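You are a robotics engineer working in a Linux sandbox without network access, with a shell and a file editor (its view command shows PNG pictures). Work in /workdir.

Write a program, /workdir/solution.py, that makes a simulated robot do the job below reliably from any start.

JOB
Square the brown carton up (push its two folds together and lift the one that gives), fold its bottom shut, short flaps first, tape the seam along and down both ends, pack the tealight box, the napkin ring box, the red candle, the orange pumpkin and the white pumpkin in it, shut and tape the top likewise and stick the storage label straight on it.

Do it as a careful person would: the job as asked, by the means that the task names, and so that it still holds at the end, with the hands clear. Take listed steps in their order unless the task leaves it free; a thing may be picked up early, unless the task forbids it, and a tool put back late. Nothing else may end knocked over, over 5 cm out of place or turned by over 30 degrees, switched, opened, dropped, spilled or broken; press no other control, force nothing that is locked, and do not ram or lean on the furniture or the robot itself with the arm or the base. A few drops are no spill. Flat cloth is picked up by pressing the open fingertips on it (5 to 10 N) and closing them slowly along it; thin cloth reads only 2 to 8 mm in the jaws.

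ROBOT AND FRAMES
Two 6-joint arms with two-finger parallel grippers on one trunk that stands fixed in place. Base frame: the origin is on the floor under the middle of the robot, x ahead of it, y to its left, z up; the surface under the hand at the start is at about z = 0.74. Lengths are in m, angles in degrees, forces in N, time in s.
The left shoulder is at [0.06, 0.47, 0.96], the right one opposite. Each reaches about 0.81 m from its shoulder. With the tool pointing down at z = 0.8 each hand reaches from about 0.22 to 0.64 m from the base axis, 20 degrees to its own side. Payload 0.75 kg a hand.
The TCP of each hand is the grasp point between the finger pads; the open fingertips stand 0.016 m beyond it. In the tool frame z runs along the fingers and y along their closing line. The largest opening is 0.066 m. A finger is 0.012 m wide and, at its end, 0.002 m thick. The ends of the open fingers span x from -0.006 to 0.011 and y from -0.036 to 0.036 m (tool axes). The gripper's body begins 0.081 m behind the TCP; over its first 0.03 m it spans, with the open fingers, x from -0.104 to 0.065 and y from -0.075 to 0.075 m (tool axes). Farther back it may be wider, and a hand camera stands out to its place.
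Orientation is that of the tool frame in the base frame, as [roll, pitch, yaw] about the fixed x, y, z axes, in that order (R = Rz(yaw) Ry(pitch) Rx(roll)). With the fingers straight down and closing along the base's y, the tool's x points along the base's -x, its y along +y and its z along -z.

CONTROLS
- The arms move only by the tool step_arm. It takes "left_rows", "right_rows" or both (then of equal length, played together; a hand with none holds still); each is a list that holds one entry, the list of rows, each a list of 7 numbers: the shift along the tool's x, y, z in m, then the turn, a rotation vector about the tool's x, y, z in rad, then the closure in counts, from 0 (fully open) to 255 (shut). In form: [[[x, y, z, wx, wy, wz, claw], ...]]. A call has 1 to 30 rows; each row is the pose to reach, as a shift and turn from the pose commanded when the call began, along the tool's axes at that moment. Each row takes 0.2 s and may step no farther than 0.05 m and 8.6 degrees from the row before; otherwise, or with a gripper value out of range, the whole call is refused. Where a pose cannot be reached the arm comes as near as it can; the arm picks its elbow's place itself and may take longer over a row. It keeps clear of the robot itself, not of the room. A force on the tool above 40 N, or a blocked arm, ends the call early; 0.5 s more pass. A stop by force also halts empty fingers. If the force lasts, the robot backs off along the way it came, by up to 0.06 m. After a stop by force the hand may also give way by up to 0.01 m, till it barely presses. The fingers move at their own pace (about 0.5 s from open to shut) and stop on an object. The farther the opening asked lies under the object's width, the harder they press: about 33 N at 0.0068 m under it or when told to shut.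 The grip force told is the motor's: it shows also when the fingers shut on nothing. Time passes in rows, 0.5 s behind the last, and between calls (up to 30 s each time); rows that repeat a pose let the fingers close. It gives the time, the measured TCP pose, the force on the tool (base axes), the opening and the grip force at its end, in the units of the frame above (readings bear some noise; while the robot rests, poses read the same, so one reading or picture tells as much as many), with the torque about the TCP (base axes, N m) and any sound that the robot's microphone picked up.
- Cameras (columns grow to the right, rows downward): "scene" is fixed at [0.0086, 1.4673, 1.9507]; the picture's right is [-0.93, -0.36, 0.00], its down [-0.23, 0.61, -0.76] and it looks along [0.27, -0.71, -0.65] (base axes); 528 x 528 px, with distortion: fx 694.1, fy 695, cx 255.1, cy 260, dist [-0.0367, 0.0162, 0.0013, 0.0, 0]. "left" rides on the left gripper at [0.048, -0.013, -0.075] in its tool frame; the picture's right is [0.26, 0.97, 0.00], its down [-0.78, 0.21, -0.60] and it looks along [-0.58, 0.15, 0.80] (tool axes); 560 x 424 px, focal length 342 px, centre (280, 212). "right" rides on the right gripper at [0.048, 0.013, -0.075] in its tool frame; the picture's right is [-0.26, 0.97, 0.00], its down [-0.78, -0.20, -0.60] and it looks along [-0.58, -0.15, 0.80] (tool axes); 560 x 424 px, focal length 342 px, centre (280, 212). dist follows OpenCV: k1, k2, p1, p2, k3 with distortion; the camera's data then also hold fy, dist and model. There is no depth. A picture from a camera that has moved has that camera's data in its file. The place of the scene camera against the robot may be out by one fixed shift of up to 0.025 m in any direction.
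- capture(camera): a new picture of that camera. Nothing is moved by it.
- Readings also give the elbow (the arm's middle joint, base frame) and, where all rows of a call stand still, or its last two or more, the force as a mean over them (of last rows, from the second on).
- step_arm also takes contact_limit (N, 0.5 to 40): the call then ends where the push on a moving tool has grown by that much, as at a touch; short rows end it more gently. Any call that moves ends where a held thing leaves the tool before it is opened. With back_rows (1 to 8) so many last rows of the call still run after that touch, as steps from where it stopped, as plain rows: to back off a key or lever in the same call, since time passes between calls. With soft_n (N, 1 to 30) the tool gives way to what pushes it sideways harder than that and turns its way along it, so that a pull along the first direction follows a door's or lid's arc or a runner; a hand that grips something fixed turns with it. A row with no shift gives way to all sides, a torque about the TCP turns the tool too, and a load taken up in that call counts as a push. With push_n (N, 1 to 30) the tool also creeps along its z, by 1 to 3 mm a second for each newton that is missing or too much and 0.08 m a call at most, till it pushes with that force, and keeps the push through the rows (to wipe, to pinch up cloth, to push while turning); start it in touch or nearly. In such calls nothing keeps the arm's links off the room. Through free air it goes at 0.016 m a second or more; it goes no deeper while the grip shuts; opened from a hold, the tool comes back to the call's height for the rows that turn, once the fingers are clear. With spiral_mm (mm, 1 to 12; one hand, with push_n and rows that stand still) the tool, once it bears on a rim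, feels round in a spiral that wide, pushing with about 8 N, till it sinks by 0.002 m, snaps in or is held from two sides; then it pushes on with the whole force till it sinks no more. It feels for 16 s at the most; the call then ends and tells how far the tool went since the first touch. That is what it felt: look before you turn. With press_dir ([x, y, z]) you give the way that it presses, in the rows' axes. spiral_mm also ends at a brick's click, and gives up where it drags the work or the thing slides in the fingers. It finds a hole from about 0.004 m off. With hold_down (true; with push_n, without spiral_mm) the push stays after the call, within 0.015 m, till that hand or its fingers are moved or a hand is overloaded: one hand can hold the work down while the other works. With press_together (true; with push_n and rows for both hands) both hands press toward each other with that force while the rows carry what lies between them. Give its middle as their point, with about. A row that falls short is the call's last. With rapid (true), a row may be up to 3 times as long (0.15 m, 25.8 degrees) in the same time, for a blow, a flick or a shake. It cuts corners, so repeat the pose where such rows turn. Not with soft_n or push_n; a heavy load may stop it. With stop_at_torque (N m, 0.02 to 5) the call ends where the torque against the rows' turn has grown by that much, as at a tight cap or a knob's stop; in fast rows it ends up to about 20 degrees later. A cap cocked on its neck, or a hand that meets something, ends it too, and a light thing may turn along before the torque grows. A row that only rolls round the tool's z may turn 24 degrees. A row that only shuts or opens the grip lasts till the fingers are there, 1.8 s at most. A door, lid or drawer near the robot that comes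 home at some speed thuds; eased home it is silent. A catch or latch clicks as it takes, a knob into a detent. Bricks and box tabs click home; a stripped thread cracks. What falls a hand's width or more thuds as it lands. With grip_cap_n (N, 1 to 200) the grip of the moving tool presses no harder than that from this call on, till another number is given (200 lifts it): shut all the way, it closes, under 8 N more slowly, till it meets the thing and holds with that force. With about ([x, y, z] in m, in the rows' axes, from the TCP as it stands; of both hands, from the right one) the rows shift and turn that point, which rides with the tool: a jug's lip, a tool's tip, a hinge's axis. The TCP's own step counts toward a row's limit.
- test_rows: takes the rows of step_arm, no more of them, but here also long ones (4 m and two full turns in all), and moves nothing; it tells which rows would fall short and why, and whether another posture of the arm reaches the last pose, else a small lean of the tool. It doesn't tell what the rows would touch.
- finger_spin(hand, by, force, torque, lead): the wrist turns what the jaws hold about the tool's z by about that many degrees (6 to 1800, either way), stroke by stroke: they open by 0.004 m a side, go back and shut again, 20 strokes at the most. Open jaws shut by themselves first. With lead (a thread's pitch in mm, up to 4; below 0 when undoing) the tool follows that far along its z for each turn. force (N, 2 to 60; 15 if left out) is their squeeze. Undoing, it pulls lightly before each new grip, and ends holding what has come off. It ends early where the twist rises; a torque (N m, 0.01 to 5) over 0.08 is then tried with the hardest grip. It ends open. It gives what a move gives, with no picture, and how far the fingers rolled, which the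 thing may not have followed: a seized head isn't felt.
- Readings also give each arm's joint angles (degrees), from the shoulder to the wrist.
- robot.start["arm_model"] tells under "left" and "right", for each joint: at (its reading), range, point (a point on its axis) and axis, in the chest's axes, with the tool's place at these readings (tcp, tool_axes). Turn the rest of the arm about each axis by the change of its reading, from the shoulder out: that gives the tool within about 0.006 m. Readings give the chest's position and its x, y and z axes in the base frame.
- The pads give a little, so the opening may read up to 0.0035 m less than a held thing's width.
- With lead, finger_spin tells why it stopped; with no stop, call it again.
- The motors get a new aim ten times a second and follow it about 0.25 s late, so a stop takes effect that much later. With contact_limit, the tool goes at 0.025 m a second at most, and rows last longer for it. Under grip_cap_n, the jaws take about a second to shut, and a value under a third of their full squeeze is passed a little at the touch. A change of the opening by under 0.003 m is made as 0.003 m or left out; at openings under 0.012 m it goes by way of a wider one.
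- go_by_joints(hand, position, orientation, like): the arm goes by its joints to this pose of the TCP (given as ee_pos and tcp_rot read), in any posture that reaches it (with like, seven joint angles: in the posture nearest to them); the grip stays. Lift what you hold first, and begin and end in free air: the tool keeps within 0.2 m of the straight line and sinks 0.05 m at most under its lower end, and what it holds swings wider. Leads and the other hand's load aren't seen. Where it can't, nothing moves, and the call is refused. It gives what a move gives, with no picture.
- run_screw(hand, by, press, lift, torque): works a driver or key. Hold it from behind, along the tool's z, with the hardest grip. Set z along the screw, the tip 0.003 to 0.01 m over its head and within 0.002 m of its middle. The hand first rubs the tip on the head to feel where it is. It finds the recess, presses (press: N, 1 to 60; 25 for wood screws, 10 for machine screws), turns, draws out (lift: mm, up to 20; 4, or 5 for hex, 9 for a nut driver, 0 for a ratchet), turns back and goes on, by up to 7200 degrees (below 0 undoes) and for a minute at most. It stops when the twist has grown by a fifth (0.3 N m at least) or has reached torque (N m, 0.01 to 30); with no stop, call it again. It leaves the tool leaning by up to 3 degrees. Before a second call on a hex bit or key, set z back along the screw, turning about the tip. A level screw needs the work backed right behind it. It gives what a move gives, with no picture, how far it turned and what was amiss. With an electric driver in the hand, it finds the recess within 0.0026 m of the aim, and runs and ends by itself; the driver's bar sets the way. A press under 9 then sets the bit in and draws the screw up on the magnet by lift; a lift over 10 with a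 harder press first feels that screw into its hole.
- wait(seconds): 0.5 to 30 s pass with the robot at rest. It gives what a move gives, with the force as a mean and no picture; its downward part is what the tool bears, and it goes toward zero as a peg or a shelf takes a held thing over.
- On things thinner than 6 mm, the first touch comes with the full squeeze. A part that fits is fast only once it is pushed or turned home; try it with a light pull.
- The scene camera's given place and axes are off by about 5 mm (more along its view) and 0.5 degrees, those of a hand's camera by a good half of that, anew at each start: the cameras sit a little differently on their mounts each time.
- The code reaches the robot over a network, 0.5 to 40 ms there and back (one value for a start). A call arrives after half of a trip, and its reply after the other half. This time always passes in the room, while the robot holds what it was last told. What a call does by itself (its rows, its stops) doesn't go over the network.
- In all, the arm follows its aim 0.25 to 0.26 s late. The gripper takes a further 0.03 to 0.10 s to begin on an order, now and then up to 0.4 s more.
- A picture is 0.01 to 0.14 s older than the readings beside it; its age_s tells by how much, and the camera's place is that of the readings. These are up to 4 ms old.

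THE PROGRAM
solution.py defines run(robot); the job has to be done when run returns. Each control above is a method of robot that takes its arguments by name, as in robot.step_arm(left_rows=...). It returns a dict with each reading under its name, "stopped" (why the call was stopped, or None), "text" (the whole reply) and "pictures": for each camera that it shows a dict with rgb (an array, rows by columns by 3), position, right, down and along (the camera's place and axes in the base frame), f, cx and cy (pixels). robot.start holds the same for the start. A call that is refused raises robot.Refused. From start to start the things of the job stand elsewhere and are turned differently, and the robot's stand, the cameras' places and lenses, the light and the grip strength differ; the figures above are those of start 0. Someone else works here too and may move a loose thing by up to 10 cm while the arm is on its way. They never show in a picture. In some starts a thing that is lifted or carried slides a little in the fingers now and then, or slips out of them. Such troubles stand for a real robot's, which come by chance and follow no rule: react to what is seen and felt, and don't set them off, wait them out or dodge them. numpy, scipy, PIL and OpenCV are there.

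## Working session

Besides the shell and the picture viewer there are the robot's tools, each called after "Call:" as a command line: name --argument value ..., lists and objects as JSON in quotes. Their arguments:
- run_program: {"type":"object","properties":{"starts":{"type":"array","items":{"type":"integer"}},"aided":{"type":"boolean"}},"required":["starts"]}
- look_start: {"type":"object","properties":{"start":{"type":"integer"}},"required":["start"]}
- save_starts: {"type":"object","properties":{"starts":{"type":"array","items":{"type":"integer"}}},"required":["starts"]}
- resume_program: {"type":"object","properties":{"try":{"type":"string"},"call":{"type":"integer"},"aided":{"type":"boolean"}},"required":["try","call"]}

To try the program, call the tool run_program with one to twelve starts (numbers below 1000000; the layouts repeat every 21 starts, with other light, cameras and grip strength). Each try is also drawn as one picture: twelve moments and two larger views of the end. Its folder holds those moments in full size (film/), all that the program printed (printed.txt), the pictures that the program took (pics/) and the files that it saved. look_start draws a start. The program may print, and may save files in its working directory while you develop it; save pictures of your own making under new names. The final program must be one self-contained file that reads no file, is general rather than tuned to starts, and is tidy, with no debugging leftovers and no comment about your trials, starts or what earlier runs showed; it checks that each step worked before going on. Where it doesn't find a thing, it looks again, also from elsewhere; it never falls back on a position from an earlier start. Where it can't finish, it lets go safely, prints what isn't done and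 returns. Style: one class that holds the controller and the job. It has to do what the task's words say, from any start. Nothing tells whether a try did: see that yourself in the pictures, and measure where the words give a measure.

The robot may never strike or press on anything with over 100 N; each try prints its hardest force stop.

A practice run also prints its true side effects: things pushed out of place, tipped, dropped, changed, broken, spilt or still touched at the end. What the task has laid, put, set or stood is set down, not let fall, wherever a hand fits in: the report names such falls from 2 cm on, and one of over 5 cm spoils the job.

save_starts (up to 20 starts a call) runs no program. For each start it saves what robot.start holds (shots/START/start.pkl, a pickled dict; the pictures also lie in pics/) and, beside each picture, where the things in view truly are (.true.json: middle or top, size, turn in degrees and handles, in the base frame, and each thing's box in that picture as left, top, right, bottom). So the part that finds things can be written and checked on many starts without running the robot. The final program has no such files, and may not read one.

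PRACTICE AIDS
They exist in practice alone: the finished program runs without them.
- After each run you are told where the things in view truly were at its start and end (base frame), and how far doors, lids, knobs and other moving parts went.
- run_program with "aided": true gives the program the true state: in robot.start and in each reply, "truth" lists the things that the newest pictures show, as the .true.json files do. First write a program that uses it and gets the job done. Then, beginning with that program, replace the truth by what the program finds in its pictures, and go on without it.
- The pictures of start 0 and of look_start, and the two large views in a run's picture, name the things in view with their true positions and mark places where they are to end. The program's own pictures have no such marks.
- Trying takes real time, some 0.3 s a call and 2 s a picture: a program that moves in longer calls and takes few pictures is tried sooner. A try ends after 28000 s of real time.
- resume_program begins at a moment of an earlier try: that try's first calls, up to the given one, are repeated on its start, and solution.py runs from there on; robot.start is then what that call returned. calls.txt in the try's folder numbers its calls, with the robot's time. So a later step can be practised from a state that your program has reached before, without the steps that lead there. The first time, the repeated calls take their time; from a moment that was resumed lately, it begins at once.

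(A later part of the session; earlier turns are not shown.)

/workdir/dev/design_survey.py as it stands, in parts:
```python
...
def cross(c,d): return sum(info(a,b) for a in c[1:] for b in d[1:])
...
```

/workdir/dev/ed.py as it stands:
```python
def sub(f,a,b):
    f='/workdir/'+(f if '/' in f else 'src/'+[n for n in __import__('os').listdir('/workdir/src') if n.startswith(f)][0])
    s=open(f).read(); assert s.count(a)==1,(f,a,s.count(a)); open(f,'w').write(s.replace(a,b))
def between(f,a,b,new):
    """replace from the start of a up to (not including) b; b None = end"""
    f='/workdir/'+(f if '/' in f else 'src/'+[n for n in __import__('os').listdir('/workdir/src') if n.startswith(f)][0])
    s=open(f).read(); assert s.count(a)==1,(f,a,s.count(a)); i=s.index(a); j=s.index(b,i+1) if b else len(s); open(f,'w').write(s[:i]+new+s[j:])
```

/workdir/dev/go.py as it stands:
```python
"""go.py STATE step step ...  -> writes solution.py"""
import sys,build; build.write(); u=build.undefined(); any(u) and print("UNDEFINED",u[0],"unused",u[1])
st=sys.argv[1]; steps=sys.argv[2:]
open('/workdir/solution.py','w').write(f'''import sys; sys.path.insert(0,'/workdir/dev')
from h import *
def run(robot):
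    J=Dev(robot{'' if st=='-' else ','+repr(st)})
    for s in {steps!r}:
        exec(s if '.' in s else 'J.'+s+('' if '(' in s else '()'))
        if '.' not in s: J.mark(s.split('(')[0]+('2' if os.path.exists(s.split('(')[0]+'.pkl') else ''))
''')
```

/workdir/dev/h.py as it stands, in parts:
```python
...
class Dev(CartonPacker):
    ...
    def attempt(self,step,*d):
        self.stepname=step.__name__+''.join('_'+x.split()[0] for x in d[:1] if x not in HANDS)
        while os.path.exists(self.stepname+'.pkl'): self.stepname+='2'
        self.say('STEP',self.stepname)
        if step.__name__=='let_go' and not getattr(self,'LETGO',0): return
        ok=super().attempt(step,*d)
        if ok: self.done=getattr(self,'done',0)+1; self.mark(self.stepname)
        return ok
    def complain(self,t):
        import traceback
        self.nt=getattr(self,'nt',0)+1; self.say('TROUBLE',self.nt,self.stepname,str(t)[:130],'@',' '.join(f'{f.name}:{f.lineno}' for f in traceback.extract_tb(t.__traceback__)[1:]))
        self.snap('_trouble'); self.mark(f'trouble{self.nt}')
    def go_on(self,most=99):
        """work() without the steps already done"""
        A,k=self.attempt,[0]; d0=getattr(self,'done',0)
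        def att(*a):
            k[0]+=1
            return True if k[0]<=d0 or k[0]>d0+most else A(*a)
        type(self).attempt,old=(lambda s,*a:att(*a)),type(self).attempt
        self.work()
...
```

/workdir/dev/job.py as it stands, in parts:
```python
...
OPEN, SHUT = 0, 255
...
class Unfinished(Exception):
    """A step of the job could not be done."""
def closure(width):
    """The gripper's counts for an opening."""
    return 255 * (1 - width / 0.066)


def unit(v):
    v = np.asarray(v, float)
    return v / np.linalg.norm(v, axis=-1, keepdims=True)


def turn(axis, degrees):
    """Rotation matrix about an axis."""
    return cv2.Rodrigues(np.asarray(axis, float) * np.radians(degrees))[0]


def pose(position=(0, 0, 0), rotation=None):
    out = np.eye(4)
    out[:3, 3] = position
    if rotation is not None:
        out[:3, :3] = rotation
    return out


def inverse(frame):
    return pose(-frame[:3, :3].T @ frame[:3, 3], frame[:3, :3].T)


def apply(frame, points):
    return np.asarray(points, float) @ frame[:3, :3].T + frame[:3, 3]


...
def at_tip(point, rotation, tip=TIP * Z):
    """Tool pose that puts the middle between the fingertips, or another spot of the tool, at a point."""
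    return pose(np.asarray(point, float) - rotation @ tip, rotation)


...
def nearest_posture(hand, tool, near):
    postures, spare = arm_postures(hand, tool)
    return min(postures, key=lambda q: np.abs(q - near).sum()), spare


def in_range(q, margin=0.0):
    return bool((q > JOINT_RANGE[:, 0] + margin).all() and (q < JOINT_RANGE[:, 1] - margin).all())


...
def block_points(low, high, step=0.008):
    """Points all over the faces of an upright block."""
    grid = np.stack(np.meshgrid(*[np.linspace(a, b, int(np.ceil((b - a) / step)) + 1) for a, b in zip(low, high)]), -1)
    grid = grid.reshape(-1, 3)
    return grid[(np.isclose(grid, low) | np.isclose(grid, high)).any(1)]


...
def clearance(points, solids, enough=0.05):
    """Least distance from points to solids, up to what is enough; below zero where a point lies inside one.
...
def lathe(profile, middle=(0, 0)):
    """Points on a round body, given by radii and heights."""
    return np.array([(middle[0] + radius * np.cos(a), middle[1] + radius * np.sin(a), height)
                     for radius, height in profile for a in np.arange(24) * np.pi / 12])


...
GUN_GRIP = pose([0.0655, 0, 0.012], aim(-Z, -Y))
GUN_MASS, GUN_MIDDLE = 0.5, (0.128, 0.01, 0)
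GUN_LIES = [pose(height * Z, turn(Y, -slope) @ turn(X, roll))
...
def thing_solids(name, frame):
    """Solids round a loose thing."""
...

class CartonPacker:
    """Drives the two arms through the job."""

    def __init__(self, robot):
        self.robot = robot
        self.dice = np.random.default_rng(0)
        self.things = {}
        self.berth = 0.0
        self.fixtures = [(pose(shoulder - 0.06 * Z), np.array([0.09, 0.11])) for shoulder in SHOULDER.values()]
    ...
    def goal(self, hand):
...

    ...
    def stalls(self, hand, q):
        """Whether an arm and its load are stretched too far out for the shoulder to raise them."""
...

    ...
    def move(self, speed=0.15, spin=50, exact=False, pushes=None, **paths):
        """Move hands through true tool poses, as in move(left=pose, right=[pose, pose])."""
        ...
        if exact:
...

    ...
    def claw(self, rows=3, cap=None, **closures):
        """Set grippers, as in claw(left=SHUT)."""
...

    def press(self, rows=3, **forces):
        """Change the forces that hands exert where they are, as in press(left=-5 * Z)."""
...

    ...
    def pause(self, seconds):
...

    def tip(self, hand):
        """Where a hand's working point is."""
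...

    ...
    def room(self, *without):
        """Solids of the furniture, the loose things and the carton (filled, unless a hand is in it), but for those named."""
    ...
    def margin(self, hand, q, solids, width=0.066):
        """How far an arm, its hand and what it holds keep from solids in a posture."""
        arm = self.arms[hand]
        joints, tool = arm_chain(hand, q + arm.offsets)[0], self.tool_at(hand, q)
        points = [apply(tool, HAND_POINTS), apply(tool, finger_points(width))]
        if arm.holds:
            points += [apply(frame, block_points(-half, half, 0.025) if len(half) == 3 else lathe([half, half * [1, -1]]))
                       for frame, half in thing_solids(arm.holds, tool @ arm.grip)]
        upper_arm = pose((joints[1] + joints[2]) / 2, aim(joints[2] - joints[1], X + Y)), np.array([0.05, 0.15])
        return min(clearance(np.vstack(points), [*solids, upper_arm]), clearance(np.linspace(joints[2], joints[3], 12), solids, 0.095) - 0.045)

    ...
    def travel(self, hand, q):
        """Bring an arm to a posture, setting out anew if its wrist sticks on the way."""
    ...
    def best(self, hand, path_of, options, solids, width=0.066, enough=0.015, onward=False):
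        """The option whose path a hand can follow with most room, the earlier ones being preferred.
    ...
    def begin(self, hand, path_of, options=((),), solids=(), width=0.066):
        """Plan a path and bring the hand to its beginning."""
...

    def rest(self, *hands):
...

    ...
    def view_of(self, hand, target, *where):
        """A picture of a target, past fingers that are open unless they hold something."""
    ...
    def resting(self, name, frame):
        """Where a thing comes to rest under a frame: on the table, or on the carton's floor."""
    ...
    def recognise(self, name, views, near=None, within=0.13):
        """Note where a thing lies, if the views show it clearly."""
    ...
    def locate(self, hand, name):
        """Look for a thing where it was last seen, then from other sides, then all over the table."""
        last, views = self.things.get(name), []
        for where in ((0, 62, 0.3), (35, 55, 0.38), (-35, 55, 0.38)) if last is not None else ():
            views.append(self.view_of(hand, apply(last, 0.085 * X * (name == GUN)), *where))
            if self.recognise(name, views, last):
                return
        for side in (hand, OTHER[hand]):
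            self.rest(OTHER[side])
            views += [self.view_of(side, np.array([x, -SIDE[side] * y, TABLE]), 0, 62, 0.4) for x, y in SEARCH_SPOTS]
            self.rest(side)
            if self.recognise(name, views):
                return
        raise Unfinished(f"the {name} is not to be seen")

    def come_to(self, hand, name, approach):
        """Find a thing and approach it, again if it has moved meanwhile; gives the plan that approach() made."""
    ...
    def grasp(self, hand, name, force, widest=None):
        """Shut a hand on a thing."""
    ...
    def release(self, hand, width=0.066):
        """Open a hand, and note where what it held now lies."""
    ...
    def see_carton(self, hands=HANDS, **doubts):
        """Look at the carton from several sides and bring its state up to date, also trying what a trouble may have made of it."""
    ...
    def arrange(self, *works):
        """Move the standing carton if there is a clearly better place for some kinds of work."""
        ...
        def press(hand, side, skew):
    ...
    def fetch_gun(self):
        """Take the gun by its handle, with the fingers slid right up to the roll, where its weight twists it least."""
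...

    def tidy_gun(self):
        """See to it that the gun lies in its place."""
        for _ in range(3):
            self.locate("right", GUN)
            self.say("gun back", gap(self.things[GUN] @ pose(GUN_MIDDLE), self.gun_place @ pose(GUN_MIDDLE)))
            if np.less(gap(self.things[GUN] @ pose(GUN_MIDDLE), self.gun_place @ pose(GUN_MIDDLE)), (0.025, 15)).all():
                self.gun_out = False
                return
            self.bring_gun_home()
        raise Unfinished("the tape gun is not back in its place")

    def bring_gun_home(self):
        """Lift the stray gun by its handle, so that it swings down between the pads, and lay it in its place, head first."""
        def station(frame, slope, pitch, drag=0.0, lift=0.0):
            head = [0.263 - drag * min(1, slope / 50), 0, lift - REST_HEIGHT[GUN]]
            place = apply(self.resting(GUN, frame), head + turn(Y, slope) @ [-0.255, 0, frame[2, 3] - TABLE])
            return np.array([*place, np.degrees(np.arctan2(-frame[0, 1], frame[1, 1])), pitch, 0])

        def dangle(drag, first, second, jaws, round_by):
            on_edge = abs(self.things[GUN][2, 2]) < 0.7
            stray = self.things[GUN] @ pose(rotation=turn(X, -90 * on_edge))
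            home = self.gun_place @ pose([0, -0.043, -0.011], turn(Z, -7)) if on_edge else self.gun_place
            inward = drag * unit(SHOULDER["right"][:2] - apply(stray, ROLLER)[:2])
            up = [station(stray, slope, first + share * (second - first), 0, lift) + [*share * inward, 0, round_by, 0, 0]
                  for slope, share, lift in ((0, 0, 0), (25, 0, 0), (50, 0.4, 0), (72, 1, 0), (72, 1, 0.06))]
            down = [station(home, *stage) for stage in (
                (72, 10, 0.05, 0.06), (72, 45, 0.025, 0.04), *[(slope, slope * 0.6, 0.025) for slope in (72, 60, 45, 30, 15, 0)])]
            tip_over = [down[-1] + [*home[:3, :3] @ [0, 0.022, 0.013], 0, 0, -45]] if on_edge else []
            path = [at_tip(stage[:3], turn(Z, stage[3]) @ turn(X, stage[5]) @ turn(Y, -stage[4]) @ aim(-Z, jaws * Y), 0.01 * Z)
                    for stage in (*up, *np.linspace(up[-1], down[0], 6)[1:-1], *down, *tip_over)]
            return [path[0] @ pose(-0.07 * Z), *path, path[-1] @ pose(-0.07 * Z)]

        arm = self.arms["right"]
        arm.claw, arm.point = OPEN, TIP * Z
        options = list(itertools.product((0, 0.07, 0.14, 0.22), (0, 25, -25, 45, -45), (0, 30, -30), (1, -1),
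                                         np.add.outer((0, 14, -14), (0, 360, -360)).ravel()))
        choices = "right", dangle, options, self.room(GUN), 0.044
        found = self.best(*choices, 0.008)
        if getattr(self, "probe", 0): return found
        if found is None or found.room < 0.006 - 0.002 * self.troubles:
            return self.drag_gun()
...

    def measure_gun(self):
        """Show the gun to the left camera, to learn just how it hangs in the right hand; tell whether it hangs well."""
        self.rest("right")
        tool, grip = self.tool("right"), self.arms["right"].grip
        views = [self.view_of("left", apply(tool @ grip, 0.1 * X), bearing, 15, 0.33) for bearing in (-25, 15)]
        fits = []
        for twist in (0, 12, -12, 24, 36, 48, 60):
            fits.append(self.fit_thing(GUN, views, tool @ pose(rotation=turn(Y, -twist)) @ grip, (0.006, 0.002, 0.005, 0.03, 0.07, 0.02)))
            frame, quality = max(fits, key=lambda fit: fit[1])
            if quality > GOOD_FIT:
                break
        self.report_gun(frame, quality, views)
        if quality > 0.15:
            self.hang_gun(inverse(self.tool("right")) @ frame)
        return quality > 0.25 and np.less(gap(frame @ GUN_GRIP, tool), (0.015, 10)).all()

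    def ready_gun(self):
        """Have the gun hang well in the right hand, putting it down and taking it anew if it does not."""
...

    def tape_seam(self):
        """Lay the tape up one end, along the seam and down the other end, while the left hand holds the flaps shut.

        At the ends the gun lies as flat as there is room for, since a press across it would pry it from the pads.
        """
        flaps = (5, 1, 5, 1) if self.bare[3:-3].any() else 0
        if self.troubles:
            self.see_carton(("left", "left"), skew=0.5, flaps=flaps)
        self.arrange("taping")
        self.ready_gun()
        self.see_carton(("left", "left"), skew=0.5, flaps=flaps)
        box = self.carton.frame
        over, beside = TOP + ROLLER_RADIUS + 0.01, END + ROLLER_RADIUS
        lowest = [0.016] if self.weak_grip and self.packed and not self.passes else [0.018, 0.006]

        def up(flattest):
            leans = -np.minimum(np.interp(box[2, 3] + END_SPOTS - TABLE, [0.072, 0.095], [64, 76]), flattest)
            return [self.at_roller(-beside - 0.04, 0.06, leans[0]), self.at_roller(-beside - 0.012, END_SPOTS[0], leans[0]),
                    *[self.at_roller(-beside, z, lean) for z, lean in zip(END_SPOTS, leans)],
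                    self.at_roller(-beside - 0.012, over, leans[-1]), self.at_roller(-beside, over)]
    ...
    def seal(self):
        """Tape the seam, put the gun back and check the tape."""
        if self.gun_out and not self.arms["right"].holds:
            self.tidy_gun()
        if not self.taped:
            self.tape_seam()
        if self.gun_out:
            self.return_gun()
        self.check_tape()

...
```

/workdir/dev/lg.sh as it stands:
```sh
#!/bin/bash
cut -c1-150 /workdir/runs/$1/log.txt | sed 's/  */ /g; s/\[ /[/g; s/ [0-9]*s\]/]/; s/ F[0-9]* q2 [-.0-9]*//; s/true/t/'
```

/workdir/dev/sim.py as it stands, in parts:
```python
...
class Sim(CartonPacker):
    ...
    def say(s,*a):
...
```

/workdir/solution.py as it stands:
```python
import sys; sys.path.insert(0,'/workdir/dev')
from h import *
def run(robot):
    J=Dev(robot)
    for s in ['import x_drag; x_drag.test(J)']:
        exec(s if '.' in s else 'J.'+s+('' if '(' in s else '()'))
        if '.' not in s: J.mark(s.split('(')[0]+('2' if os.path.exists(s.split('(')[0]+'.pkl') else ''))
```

```bash
cd /workdir/dev && python3 - <<'E'
from ed import *
between('50','    def tidy_gun(self):','    def measure_gun(','''    def tidy_gun(self):
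        """See to it that the gun lies in its place."""
        for _ in range(8):
            self.locate("right" if self.things[GUN][1, 3] < 0.15 else "left", GUN)
            far, turned = gap(self.things[GUN] @ pose(GUN_MIDDLE), self.gun_place @ pose(GUN_MIDDLE))
            self.say("gun back", far, turned)
            if far < 0.02 and turned < 12:
                self.gun_out = False
                return
            if turned < 60 or not self.turn_gun():
                self.drag_gun()
        raise Unfinished("the tape gun is not back in its place")

    def drag_gun(self):
        """Press on the stray gun's roll and slide it toward its place, as far as the way is free."""
        gun, solids = self.things[GUN], self.room(GUN, "table")
        body = surface(thing_solids(GUN, gun))
        hub = pose([*apply(gun, GUN_HUB)[:2], apply(gun, ROLL)[:, 2].max()])
        near = min(clearance(body, solids), 0.012) - 0.002

        def motion(shift, yaw):
            return pose(shift) @ hub @ pose(rotation=turn(Z, yaw)) @ inverse(hub)

        def left_over(choice):
            handle, roll = apply(motion(*choice) @ gun, [0 * X, GUN_HUB])
            return (np.linalg.norm([handle, roll] - apply(self.gun_place, [0 * X, GUN_HUB]), axis=1) @ [0.5, 1]
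                    - 0.4 * clearance(handle[None], solids, 0.1) + 10 * max(0, self.table_edge + 0.06 - roll[0]))

        def is_free(choice):
            return all(clearance(apply(motion(share * choice[0], share * part * choice[1]), body), solids) > near
                       for share in np.linspace(0.125, 1, 8) for part in (0.4, 1))

        def slide(hand, choice, lean, jaws):
            across = unit(np.cross(SHOULDER[hand] - hub[:3, 3], Z))
            start = at_tip(hub[:3, 3], turn(across, -lean) @ aim(-Z, turn(Z, jaws) @ across))
            end = motion(*choice) @ start
            return [pose(0.05 * Z) @ start, start, end, pose(0.05 * Z) @ end]

        shifts = [(apply(self.gun_place, GUN_HUB) - hub[:3, 3]) * [1, 1, 0],
                  *[far * turn(Z, way) @ X for far in (0.04, 0.1, 0.18) for way in range(0, 360, 20)]]
        choices = list(itertools.islice(filter(is_free, sorted(itertools.product(shifts, range(-70, 71, 10)), key=left_over)), 40))
        poses = [*itertools.product((10, 30, 50), (0, 180)), *itertools.product([0], (45, -45, 90, -90, 135, -135))]
        options = {hand: [(hand, choice, *tool) for choice in choices for tool in poses] for hand in HANDS}
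        hand = "right" if self.can("right", slide, options["right"], solids) else "left"
        self.rest(OTHER[hand])
        self.arms[hand].claw, self.arms[hand].point = closure(0.06 if abs(gun[2, 2]) > 0.7 else 0.02), TIP * Z
        path = self.begin(hand, slide, options[hand], solids).path
        self.move(0.04, **{hand: path[1]})
        drag = 4 * unit((path[2] - path[1])[:3, 3] + 0.01 * Z) - 8 * Z
        for stage, push in ((1, -8 * Z), (1, drag), (2, drag), (2, drag), (2, 0 * Z), (3, 0 * Z)):
            self.move(0.05, 25, pushes={hand: push}, **{hand: [path[stage]] * 2})
        self.things[GUN] = path[2] @ inverse(path[1]) @ gun
        self.rest("left")

    def turn_gun(self):
        """Lift the stray gun by its handle, so that it swings down between the pads, and lay it in its place, head first.

        Tells whether there was room for that.
        """
        def station(frame, slope, pitch, drag=0.0, lift=0.0):
            head = [0.263 - drag * min(1, slope / 50), 0, lift - REST_HEIGHT[GUN]]
            place = apply(self.resting(GUN, frame), head + turn(Y, slope) @ [-0.255, 0, frame[2, 3] - TABLE])
            return np.array([*place, np.degrees(np.arctan2(-frame[0, 1], frame[1, 1])), pitch, 0])

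        def dangle(first, second, jaws, round_by):
            on_edge = abs(self.things[GUN][2, 2]) < 0.7
            stray = self.things[GUN] @ pose(rotation=turn(X, -90 * on_edge))
            home = self.gun_place @ pose([0, -0.043, -0.011], turn(Z, -7)) if on_edge else self.gun_place
            up = [station(stray, slope, first + share * (second - first), 0, lift) + [0, 0, 0, round_by, 0, 0]
                  for slope, share, lift in ((0, 0, 0), (25, 0, 0), (50, 0.4, 0), (72, 1, 0), (72, 1, 0.06))]
            down = [station(home, *stage) for stage in (
                (72, 10, 0.05, 0.06), (72, 45, 0.025, 0.04), *[(slope, slope * 0.6, 0.025) for slope in (72, 60, 45, 30, 15, 0)])]
            tip_over = [down[-1] + [*home[:3, :3] @ [0, 0.022, 0.013], 0, 0, -45]] if on_edge else []
            path = [at_tip(stage[:3], turn(Z, stage[3]) @ turn(X, stage[5]) @ turn(Y, -stage[4]) @ aim(-Z, jaws * Y), 0.01 * Z)
                    for stage in (*up, *np.linspace(up[-1], down[0], 6)[1:-1], *down, *tip_over)]
            return [path[0] @ pose(-0.07 * Z), *path, path[-1] @ pose(-0.07 * Z)]

        arm = self.arms["right"]
        arm.claw, arm.point = OPEN, TIP * Z
        options = itertools.product((0, 25, -25, 45, -45), (0, 30, -30), (1, -1), np.add.outer((0, 14, -14), (0, 360, -360)).ravel())
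        choices = "right", dangle, list(options), self.room(GUN), 0.044
        found = self.best(*choices)
        if found is None or found.room < 0.008 - 0.002 * self.troubles:
            return False
        path = self.come_to("right", GUN, lambda: self.begin(*choices)).path
        self.claw(right=closure(0.044))
        self.move(0.06, exact=True, right=path[1])
        self.grasp("right", GUN, 16, 0.034)
        for stretch, share in ((path[2:5], 0.5), (path[5:12], 1), (path[12:-1], 0.45)):
            for tool in stretch:
                self.move(0.08, pushes={"right": share * 9.81 * GUN_MASS * Z}, right=tool)
        self.press(right=0 * Z)
        self.release("right")
        self.things[GUN] = self.gun_place
        self.move(right=path[-1])
        return True

''')
sub('10','GUN_MASS, GUN_MIDDLE = 0.5, (0.128, 0.01, 0)','GUN_MASS, GUN_MIDDLE, GUN_HUB = 0.5, (0.128, 0.01, 0), (0.135, 0.018, 0)')
sub('10','''class CartonPacker:''','''def surface(solids):
    """Points round solids."""
    return np.vstack([apply(frame, block_points(-half, half, 0.025) if len(half) == 3 else lathe([half, half * [1, -1]]))
                      for frame, half in solids])


class CartonPacker:''')
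sub('15','''            points += [apply(frame, block_points(-half, half, 0.025) if len(half) == 3 else lathe([half, half * [1, -1]]))
                       for frame, half in thing_solids(arm.holds, tool @ arm.grip)]
''','''            points.append(surface(thing_solids(arm.holds, tool @ arm.grip)))
''')
sub('35','''        last, views = self.things.get(name), []
        for where in ((0, 62, 0.3), (35, 55, 0.38), (-35, 55, 0.38)) if last is not None else ():
            views.append(self.view_of(hand, apply(last, 0.085 * X * (name == GUN)), *where))
            if self.recognise(name, views, last):
                return
''','''        views, within = [], 0.4 if name == GUN and self.gun_out else 0.13
        for where in ((0, 62, 0.3), (35, 55, 0.38), (-35, 55, 0.38)) if name in self.things else ():
            last = self.things[name]
            views.append(self.view_of(hand, apply(last, 0.085 * X * (name == GUN)), *where))
            if self.recognise(name, views, last, within) and (len(views) > 1 or gap(self.things[name], last)[0] < 0.04):
                return
''')
E
grep -n "recognise(" ../src/*.py | cut -c1-170; grep -n "def stray" -A14 sim.py; grep -n "def locate\|def come_to\|def recognise" -A4 sim.py
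```

```text
../src/35_things.py:9:    def recognise(self, name, views, near=None, within=0.13):
../src/35_things.py:31:            if self.recognise(name, views, last, within) and (len(views) > 1 or gap(self.things[name], last)[0] < 0.04):
../src/35_things.py:37:            if self.recognise(name, views):
../src/60_pack.py:122:        return any(self.recognise(name, [picture], near, within) and self.inside(self.things[name])
../src/90_job.py:12:        for name in [name for name in (GUN, LABEL, *ITEMS) if not self.recognise(name, views)]:
```

```bash
cd /workdir && sed -n 1,62p src/40_carton.py; cd dev; sh lg.sh 101_start37 | grep -v "hardest press" | sed -n '236,262p' | cut -c1-130 | grep -v "see tape"; sh lg.sh 101_start37 | grep -v "hardest press" | grep -A42 "STEP lay_label" | grep -E "carton q|check|TROUBLE" | cut -c1-100
```

```text
    # ---------------------------------------------------------------- the carton

    def see_carton(self, hands=HANDS, **doubts):
        """Look at the carton from several sides and bring its state up to date, also trying what a trouble may have made of it."""
        def best_of(states, bonus=0.0, **others):
            fits = [self.fit_carton(views, state, **{**doubts, **others}) for state in states]
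            return max(fits, key=lambda fit: fit[1] + bonus * (fit is fits[0]))

        def moved(state, dx, dy, yaw):
            return altered(state, frame=pose(state.frame[:3, 3] + [dx, dy, 0], turn(Z, yaw) @ state.frame[:3, :3]))

        def seen_from(*bearings):
            return [self.view_of(hand, self.carton.frame[:3, 3] + 0.02 * Z, bearing, 50, 0.37) for hand, bearing in zip(hands, bearings)]

        states, shifts = [self.carton, *self.guesses], np.linspace(-0.09, 0.09, 5)
        views = seen_from(-35, 25)
        carton, quality = best_of(states[:1])
        if quality < GOOD_FIT or self.guesses:
            views += seen_from(40, -25)
            carton, quality = best_of(states, 0.02)
        for yaw in (0, 18, -18):
            if quality < (FAIR_FIT if yaw else GOOD_FIT):
                carton, quality = best_of([carton, *[moved(*change, yaw) for change in itertools.product(states, shifts, shifts)]],
                                          0.04, shift=0.018, yaw=8)
        for flap in np.eye(4) if self.troubles and np.max(doubts.get("flaps", 5)) > 4 else ():
            carton = best_of([carton, *[altered(carton, upper=np.where(flap, angle, carton.upper)) for angle in range(0, 100, 15)]],
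                             shift=0.002, yaw=0.5, flaps=1 + 5 * flap)[0]
        carton, quality = best_of([carton], shift=0.003, yaw=1)
        self.report_carton(carton, quality, views)
        if quality < FAIR_FIT:
            raise Unfinished("the carton is not as it should be")
        self.carton, self.guesses = carton, []
        return views

    def check_carton(self, *hands):
        """Make sure, from where the hands have got to, that the carton has not been moved meanwhile."""
        self.settle(*hands)
        views = [self.look(hand) for hand in hands]
        carton, quality = self.fit_carton(views, self.carton, 0.006, 1.5, 0, 2)
        self.say("check", hands, "q%.2f" % quality, (carton.frame - self.carton.frame)[:3, 3].round(3) * 1e3)
        if self.troubles < 2 and (quality < 0.15 or gap(carton.frame, self.carton.frame)[0] > 0.012):
            raise Unfinished("the carton is not where it was")

    def lies(self):
        """Whether the carton lies on its side."""
        return self.carton.frame[2, 2] < 0.5

    def floor(self):
        """Frame on the table under the lower wall of the lying carton."""
        return self.carton.frame @ inverse(lying_carton(np.eye(4), self.carton.skew + 90).frame)

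    @staticmethod
    def at_fold(floor, hand, point, lean=0):
        """Pose of a hand at a fold.

        The left bears on it with both fingertips; the right with one, while the other lies on top and sets its height.
        """
        rotation = turn(X, -24 - lean) @ aim(-Z, X) if hand == "left" else turn(X, 12 + lean) @ aim(-Z, Y)
        return floor @ at_tip(point, rotation, FOLD_TIP[hand])

    def plan_folds(self, floor):
[563] tape . . . . . 60 66 67 72 68 71 70 70 69 74 70 71 67
[563] tape . . . 57 56 55 52 52 47 45 42 36 34 31 29 . . .
[563] tape . . . 61 56 64 61 59 62 60 63 63 66 60 61 . . .
[563] tape . . . 60 56 58 56 55 55 54 52 54 51 50 52 . . .
[563] tape . . . 46 47 52 51 52 51 52 60 56 63 58 55 70 67 69
[563] tape 45 40 34 -10 -10 -9 -7 -3 1 3 7 7 12 17 25 . . .
[564] MARK seal
[564] STEP lay_down
[576] carton q0.47 err [-2. -3. 0.] y-0.1 skew -0.4 [91. 90. 88. 90.]
[576] rw=89.2 C(333 -17 881 y-60 t90)
[576] work place 0.36 0.055 36.0 0.0109 f
[576] gain folding 0.1113
[576] plan left clamp ['left', 0, -150, 9] 17
[577] plan right clamp ['right', 0, -180, 9] 34
[583] check ('left', 'right') q0.38 [0. -1. 2.]
[585] carry rw=89.2 C(332 -18 882 y-60 t90) |l e-1,-1,0 F-6.6,10.0,1 w65.8 |r e-1,0,-1 F2.2,-5.0,-0 w65.8
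[586] carry rw=89.2 C(332 -18 893 y-60 t90) |l e-2,-1,-2 F-0.6,1.7,1 w65.8 |r e-2,1,0 F2.9,-4.1,-1 w65.8
[587] carry rw=89.2 C(312 -5 894 y-57 t90) |l e0,0,-1 F-6.4,10.1,1 w65.8 |r e-1,1,0 F3.9,-3.1,-0 w65.8
[588] carry rw=89.2 C(290 7 893 y-53 t90) |l e-2,0,-2 F-8.2,12.4,0 w65.8 |r e-3,1,-1 F3.9,-3.0,0 w65.8
[589] carry rw=89.2 C(290 7 893 y-53 t90) |l e-2,0,-2 F-5.8,8.4,-0 w65.8 |r e-3,1,-1 F4.0,-3.0,0 w65.8
[592] down rw=89.2 C(292 8 881 y-53 t90) |l e0,0,0 F6.0,-10.2,-1 w65.5 |r e0,-2,-2 F0.5,0.6,-0 w65.8
[592] TROUBLE 4 lay_down the left arm finds no free way @ lay_down:1605 arrange:1540 see_carton:1316 seen_from:1313 view_of:887 ai
[594] MARK trouble4
[598] route left 332 8 [0.022 0.05 0.05 0.05 0.05 0.05 ]
[612] carton q0.44 err [-3. -4. 1.] y-0.3 skew -0.2 [91. 90. 88. 90.]
[612] rw=89.2 C(292 8 881 y-53 t90)
[612] work place 0.36 0.055 36.0 0.0109 f
[997] carton q0.46 err [-2. -5. 0.] y0.1 skew 0.6 [86. 90. 88. 90.]
[1001] check ('left', 'right') q0.26 [-4. 5. 1.]
[1015] carton q0.51 err [-3. -3. -1.] y-0.1 skew -0.5 [90. 89. 89. 90.]
[1039] check ('left',) q0.47 [-15. -15. 0.]
[1039] TROUBLE 5 lay_label the carton is not where it was @ lay_label:2337 ready_to_dab:2309 check_c
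[1054] carton q0.47 err [-1. -5. 1.] y0.0 skew -0.5 [90. 89. 89. 90.]
[1061] check ('left',) q0.56 [7. 22. 1.]
[1061] TROUBLE 6 lay_label the carton is not where it was @ lay_label:2337 ready_to_dab:2309 check_c
[1076] carton q0.48 err [-2. -5. 1.] y0.2 skew -0.5 [90. 89. 89. 90.]
```

```bash
cd /workdir && cat src/70_label.py; cd dev; for d in ../runs/101_* ../runs/098_* ../runs/095_*; do sh lg.sh $(basename $d) | sed -n '/STEP lay_label/,$p' | grep "check ('left',)" | sed 's/.*,) //' | tr '\n' ' '; done; ls ../runs/101_start37/v | grep -E "^(1039|1061)"; python3 mont.py -c 2 -s 0.8 ../runs/101_start37/v/1039_left.jpg ../runs/101_start37/v/1061_left.jpg
```

```text
    # ---------------------------------------------------------------- the label

    @staticmethod
    def label_grip(yaw):
        """The label's frame in the hand that has pinched its end."""
        return inverse(at_tip([-0.043, 0, 0], turn(Y, -DROOP) @ turn(Z, yaw) @ aim(X, Z)))

    def fetch_label(self):
        """Pinch the label's free end and peel it off its feeder."""
        arm = self.arms["right"]

        def peel(yaw, pitch):
            rotation = turn(Y, pitch) @ turn(Z, yaw) @ aim(X, Z)
            return [self.things[LABEL] @ at_tip([x, 0, z], rotation)
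                    for x, z in ((-0.1, 0.03), (-0.07, 0), (-0.044, -0.003), (-0.045, 0.004), (-0.055, 0.015), (-0.1, 0.13))]

        arm.claw, arm.point = OPEN, TIP * Z
        yaws = [yaw for yaw in (0, -12, 12, -22, 22, -30, 30) if self.can(*self.ways_to_lay(self.label_grip(yaw + 5)))]
        options = list(itertools.product(yaws, (35, 40, 45, 50, 56)))
        plan = self.come_to("right", LABEL, lambda: self.begin("right", peel, options, self.room(LABEL), 0.022))
        self.feeder = self.things[LABEL]
        self.claw(right=closure(0.022))
        for tool in plan.path[1:3]:
            self.move(0.04, exact=True, right=tool)
        self.claw(4, 200, right=SHUT)
        self.say("nip", arm.width)
        self.move(0.02, right=plan.path[3])
        self.grasp("right", LABEL, 200)
        arm.grip = self.label_grip(plan.option[0])
        self.move(0.04, right=plan.path[4:])

    def see_label(self, expected, slope, spread):
        """The label's frame, if the left camera finds its outline and its white face near an expected one."""
        views = []
        for bearing in (0, 25):
            views.append(self.view_of("left", expected[:3, 3], bearing, slope, 0.25))
            frame, quality = self.fit_thing(LABEL, views, expected, spread)
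            white = self.top_view(views, frame, (0.055, 0.036), 0.002, lambda view: self.tint(view, "white"))[0].mean()
            self.report_label(f"white {white:.2f}", quality, frame, views)
            if quality + white > 1:
                return frame
        return None

    def label_place(self, aside):
        """Frame of the label on the top, along the seam and so far beside it."""
        return self.carton.frame @ pose([-aside, 0, TOP], turn(Z, 90))

    def ready_to_dab(self, aside):
        """Bring the left hand beside the label's place; gives a function that presses so far along from the label's middle."""
        def bear(x, lean):
            return [self.label_place(aside) @ at_tip([x, 0, z], turn(Y, lean) @ aim(-Z, -Y)) for z in (0.035, 0.014, 0.004)]

        def sweep(lean):
            return [bear(x, lean)[0] for x in (0.09, -0.047)]

        def dab(x):
            self.move(0.06, pushes={"left": 0 * Z}, left=[self.shifted("left", 0.01 * Z), bear(x, lean)[1]])
            self.move(0.03, pushes={"left": -8 * Z}, left=[bear(x, lean)[2]] * 3)

        self.arms["left"].claw, self.arms["left"].point = closure(0.045), TIP * Z
        lean, = self.begin("left", sweep, [(35,), (43,), (51,)]).option
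        self.check_carton("left")
        return dab

    def ways_to_lay(self, grip):
        """The choices for laying the label, held with a grip, on one half of the top."""
        def lay(aside):
            return [self.label_place(aside) @ at_tip([x, 0, z], turn(Y, pitch + DROOP), -0.043 * X) @ inverse(grip) for x, z, pitch in (
                (-0.028, 0.11, 20), (-0.028, 0.07, 20), (-0.031, 0.05, 25), (-0.036, 0.025, 38), (-0.038, 0.012, 47),
                (-0.08, 0.012, 47), (-0.095, 0.06, 56))]

        return "right", lay, [(-0.044,), (0.044,)], self.room("carton")

    def lay_label(self):
        """Lay the label on the top and hold it down while the fingers leave it."""
        if self.label_aside is not None:
            return
        arm = self.arms["right"]
        self.see_carton(("left", "left"), skew=0, flaps=0)
        if not arm.holds:
            self.arrange("folding")
            self.fetch_label()
        self.begin(*self.ways_to_lay(arm.grip))
        frame = self.see_label(self.tool("right") @ arm.grip, 55, (0.003, 0.006, 0, 0, 0, 0.12))
        if frame is None:
            arm.holds, self.things[LABEL] = None, self.feeder
            raise Unfinished("the label is not in the hand")
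        arm.grip = inverse(self.tool("right")) @ frame
        plan = self.plan(*self.ways_to_lay(arm.grip), onward=True)
        path, dab = plan.path, self.ready_to_dab(*plan.option)
        self.move(0.05, exact=True, right=path[:2])
        self.move(0.03, 20, right=path[2:5])
        self.report_label("laid")
        dab(0.017)
        self.release("right", 0.017)
        self.things[LABEL], self.label_aside = self.label_place(*plan.option), plan.option[0]
        self.move(0.03, right=path[5:])
        self.report_label("left")
        self.move(0.06, pushes={"left": 0 * Z}, left=self.shifted("left", 0.03 * Z))

    def smooth_label(self):
        """Press the label on all over, and see that it lies straight."""
        self.rest("right")
        if self.troubles:
            self.see_carton(("left", "left"), skew=0, flaps=0)
        dab, wanted = self.ready_to_dab(self.label_aside), self.label_place(self.label_aside)
        for x in (0.047, 0.03, 0, -0.03, -0.047):
            dab(x)
        self.move(0.06, pushes={"left": 0 * Z}, left=self.shifted("left", 0.03 * Z))
        frame = self.see_label(wanted, 70, (0.008, 0.008, 0.001, 0, 0, 0.1))
        if frame is None or gap(frame, wanted)[1] > 8:
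            raise Unfinished("the label is not straight on the top")
q0.61 [1. 0. -1.] q0.60 [0. 1. 1.] q0.67 [1. 0. -1.] q0.66 [2. 0. -1.] q0.59 [1. -1. -0.] q0.50 [1. -1. -1.] q0.57 [2. 0. 0.] q0.59 [2. 1. 0.] q0.56 [-0. 0. 0.] q0.56 [1. 1. 1.] q0.47 [-15. -15. 0.] q0.56 [7. 22. 1.] q0.40 [11. 19. 1.] q0.42 [-16. -1. 1.] q0.40 [-16. -1. 2.] q0.42 [-10. -4. 1.] q0.61 [1. 0. -1.] q0.61 [0. 2. 1.] q0.61 [2. -0. -1.] q0.62 [2. 1. -2.] q0.57 [0. 0. 1.] q0.61 [1. 0. 1.] q0.62 [1. 0. -1.] q0.62 [2. 1. -1.] q0.62 [1. 1. -1.] q0.60 [1. 1. -1.] q0.51 [-19. -12. -2.] q0.66 [1. -1. -1.] q0.64 [1. 0. -1.] q0.61 [4. -2. -3.] q0.66 [1. 1. -2.] q0.27 [-3. 5. 1.] q0.25 [-3. 5. 0.] q0.57 [1. 2. -1.] q0.63 [4. 1. -1.] q0.58 [-2. 0. 1.] q0.53 [-0. 0. -1.] q0.59 [2. -1. -0.] q0.63 [2. -1. -1.] q0.69 [1. 1. -2.] q0.59 [2. 2. -1.] q0.61 [1. 0. -1.] q0.52 [1. 1. -0.] q0.54 [2. -1. -1.] q0.61 [3. -0. -2.] q0.55 [-8. -1. 8.] q0.56 [1. -1. -4.] 1039_left.jpg
1039_left.pkl
1061_left.jpg
1061_left.pkl
```

View /tmp/a.png

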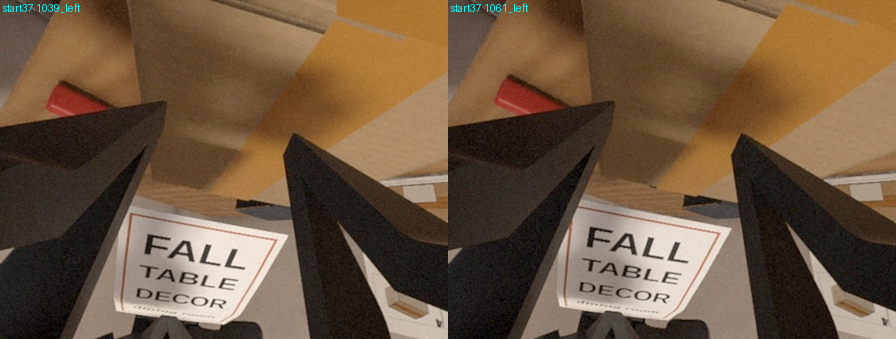

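```bash
cd /workdir/dev && python3 - <<'E'
from ed import *
sub('50','''        flaps = (5, 1, 5, 1) if self.bare[3:-3].any() else 0
        if self.troubles:
            self.see_carton(("left", "left"), skew=0.5, flaps=flaps)
        self.arrange("taping")
        self.ready_gun()
        self.see_carton(("left", "left"), skew=0.5, flaps=flaps)
''','''        self.arrange("taping")
        self.ready_gun()
        self.see_seam()
''')
sub('50','''    def tape_seam(self):''','''    def see_seam(self):
        """Look at the carton with the left camera; its long flaps spring up till they are taped."""
        self.see_carton(("left", "left"), skew=0.5, flaps=(5, 1, 5, 1) if self.bare[3:-3].any() else 0)

    def tape_seam(self):''')
sub('90','''        if self.gun_out and not self.arms["right"].holds:
''','''        if self.troubles:
            self.see_seam()
        if self.gun_out and not self.arms["right"].holds:
''')
E
cat > x_drag.py <<'E'
from h import *
def test(J,n=4):
    J.go_on(6); arm=J.arms['right']; rng=np.random.default_rng(int(J.reply['time']*10)); B=J.carton.frame
    for k in range(n):
        try:
            J.fetch_gun(); J.rest('right')
            while True:
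                tool=pose([rng.uniform(.4,.56),rng.uniform(-.45,-.02),rng.uniform(.98,1.15)],turn(Z,rng.uniform(-40,40))@J.goal('right')[:3,:3])
                q=nearest_posture('right',tool,arm.goal)[0]
                if in_range(q,.05) and J.margin('right',q,J.room())>.03 and not J.stalls('right',q): break
            J.travel('right',q); J.say('DROP',k,J.tip('right'))
            J.claw(3,200,right=OPEN); J.pause(1); J.claw(3,200,right=SHUT)
        except Unfinished as t: J.complain(t)
        def again():
            if not J.troubles: raise Unfinished('dropped')
            J.see_seam(); J.tidy_gun()
        ok=J.attempt(again); J.say('RESULT',k,ok)
        if not ok: break
        J.troubles=0
E
python3 go.py - 'import x_drag; x_drag.test(J)'
```

```text
(no output)
```

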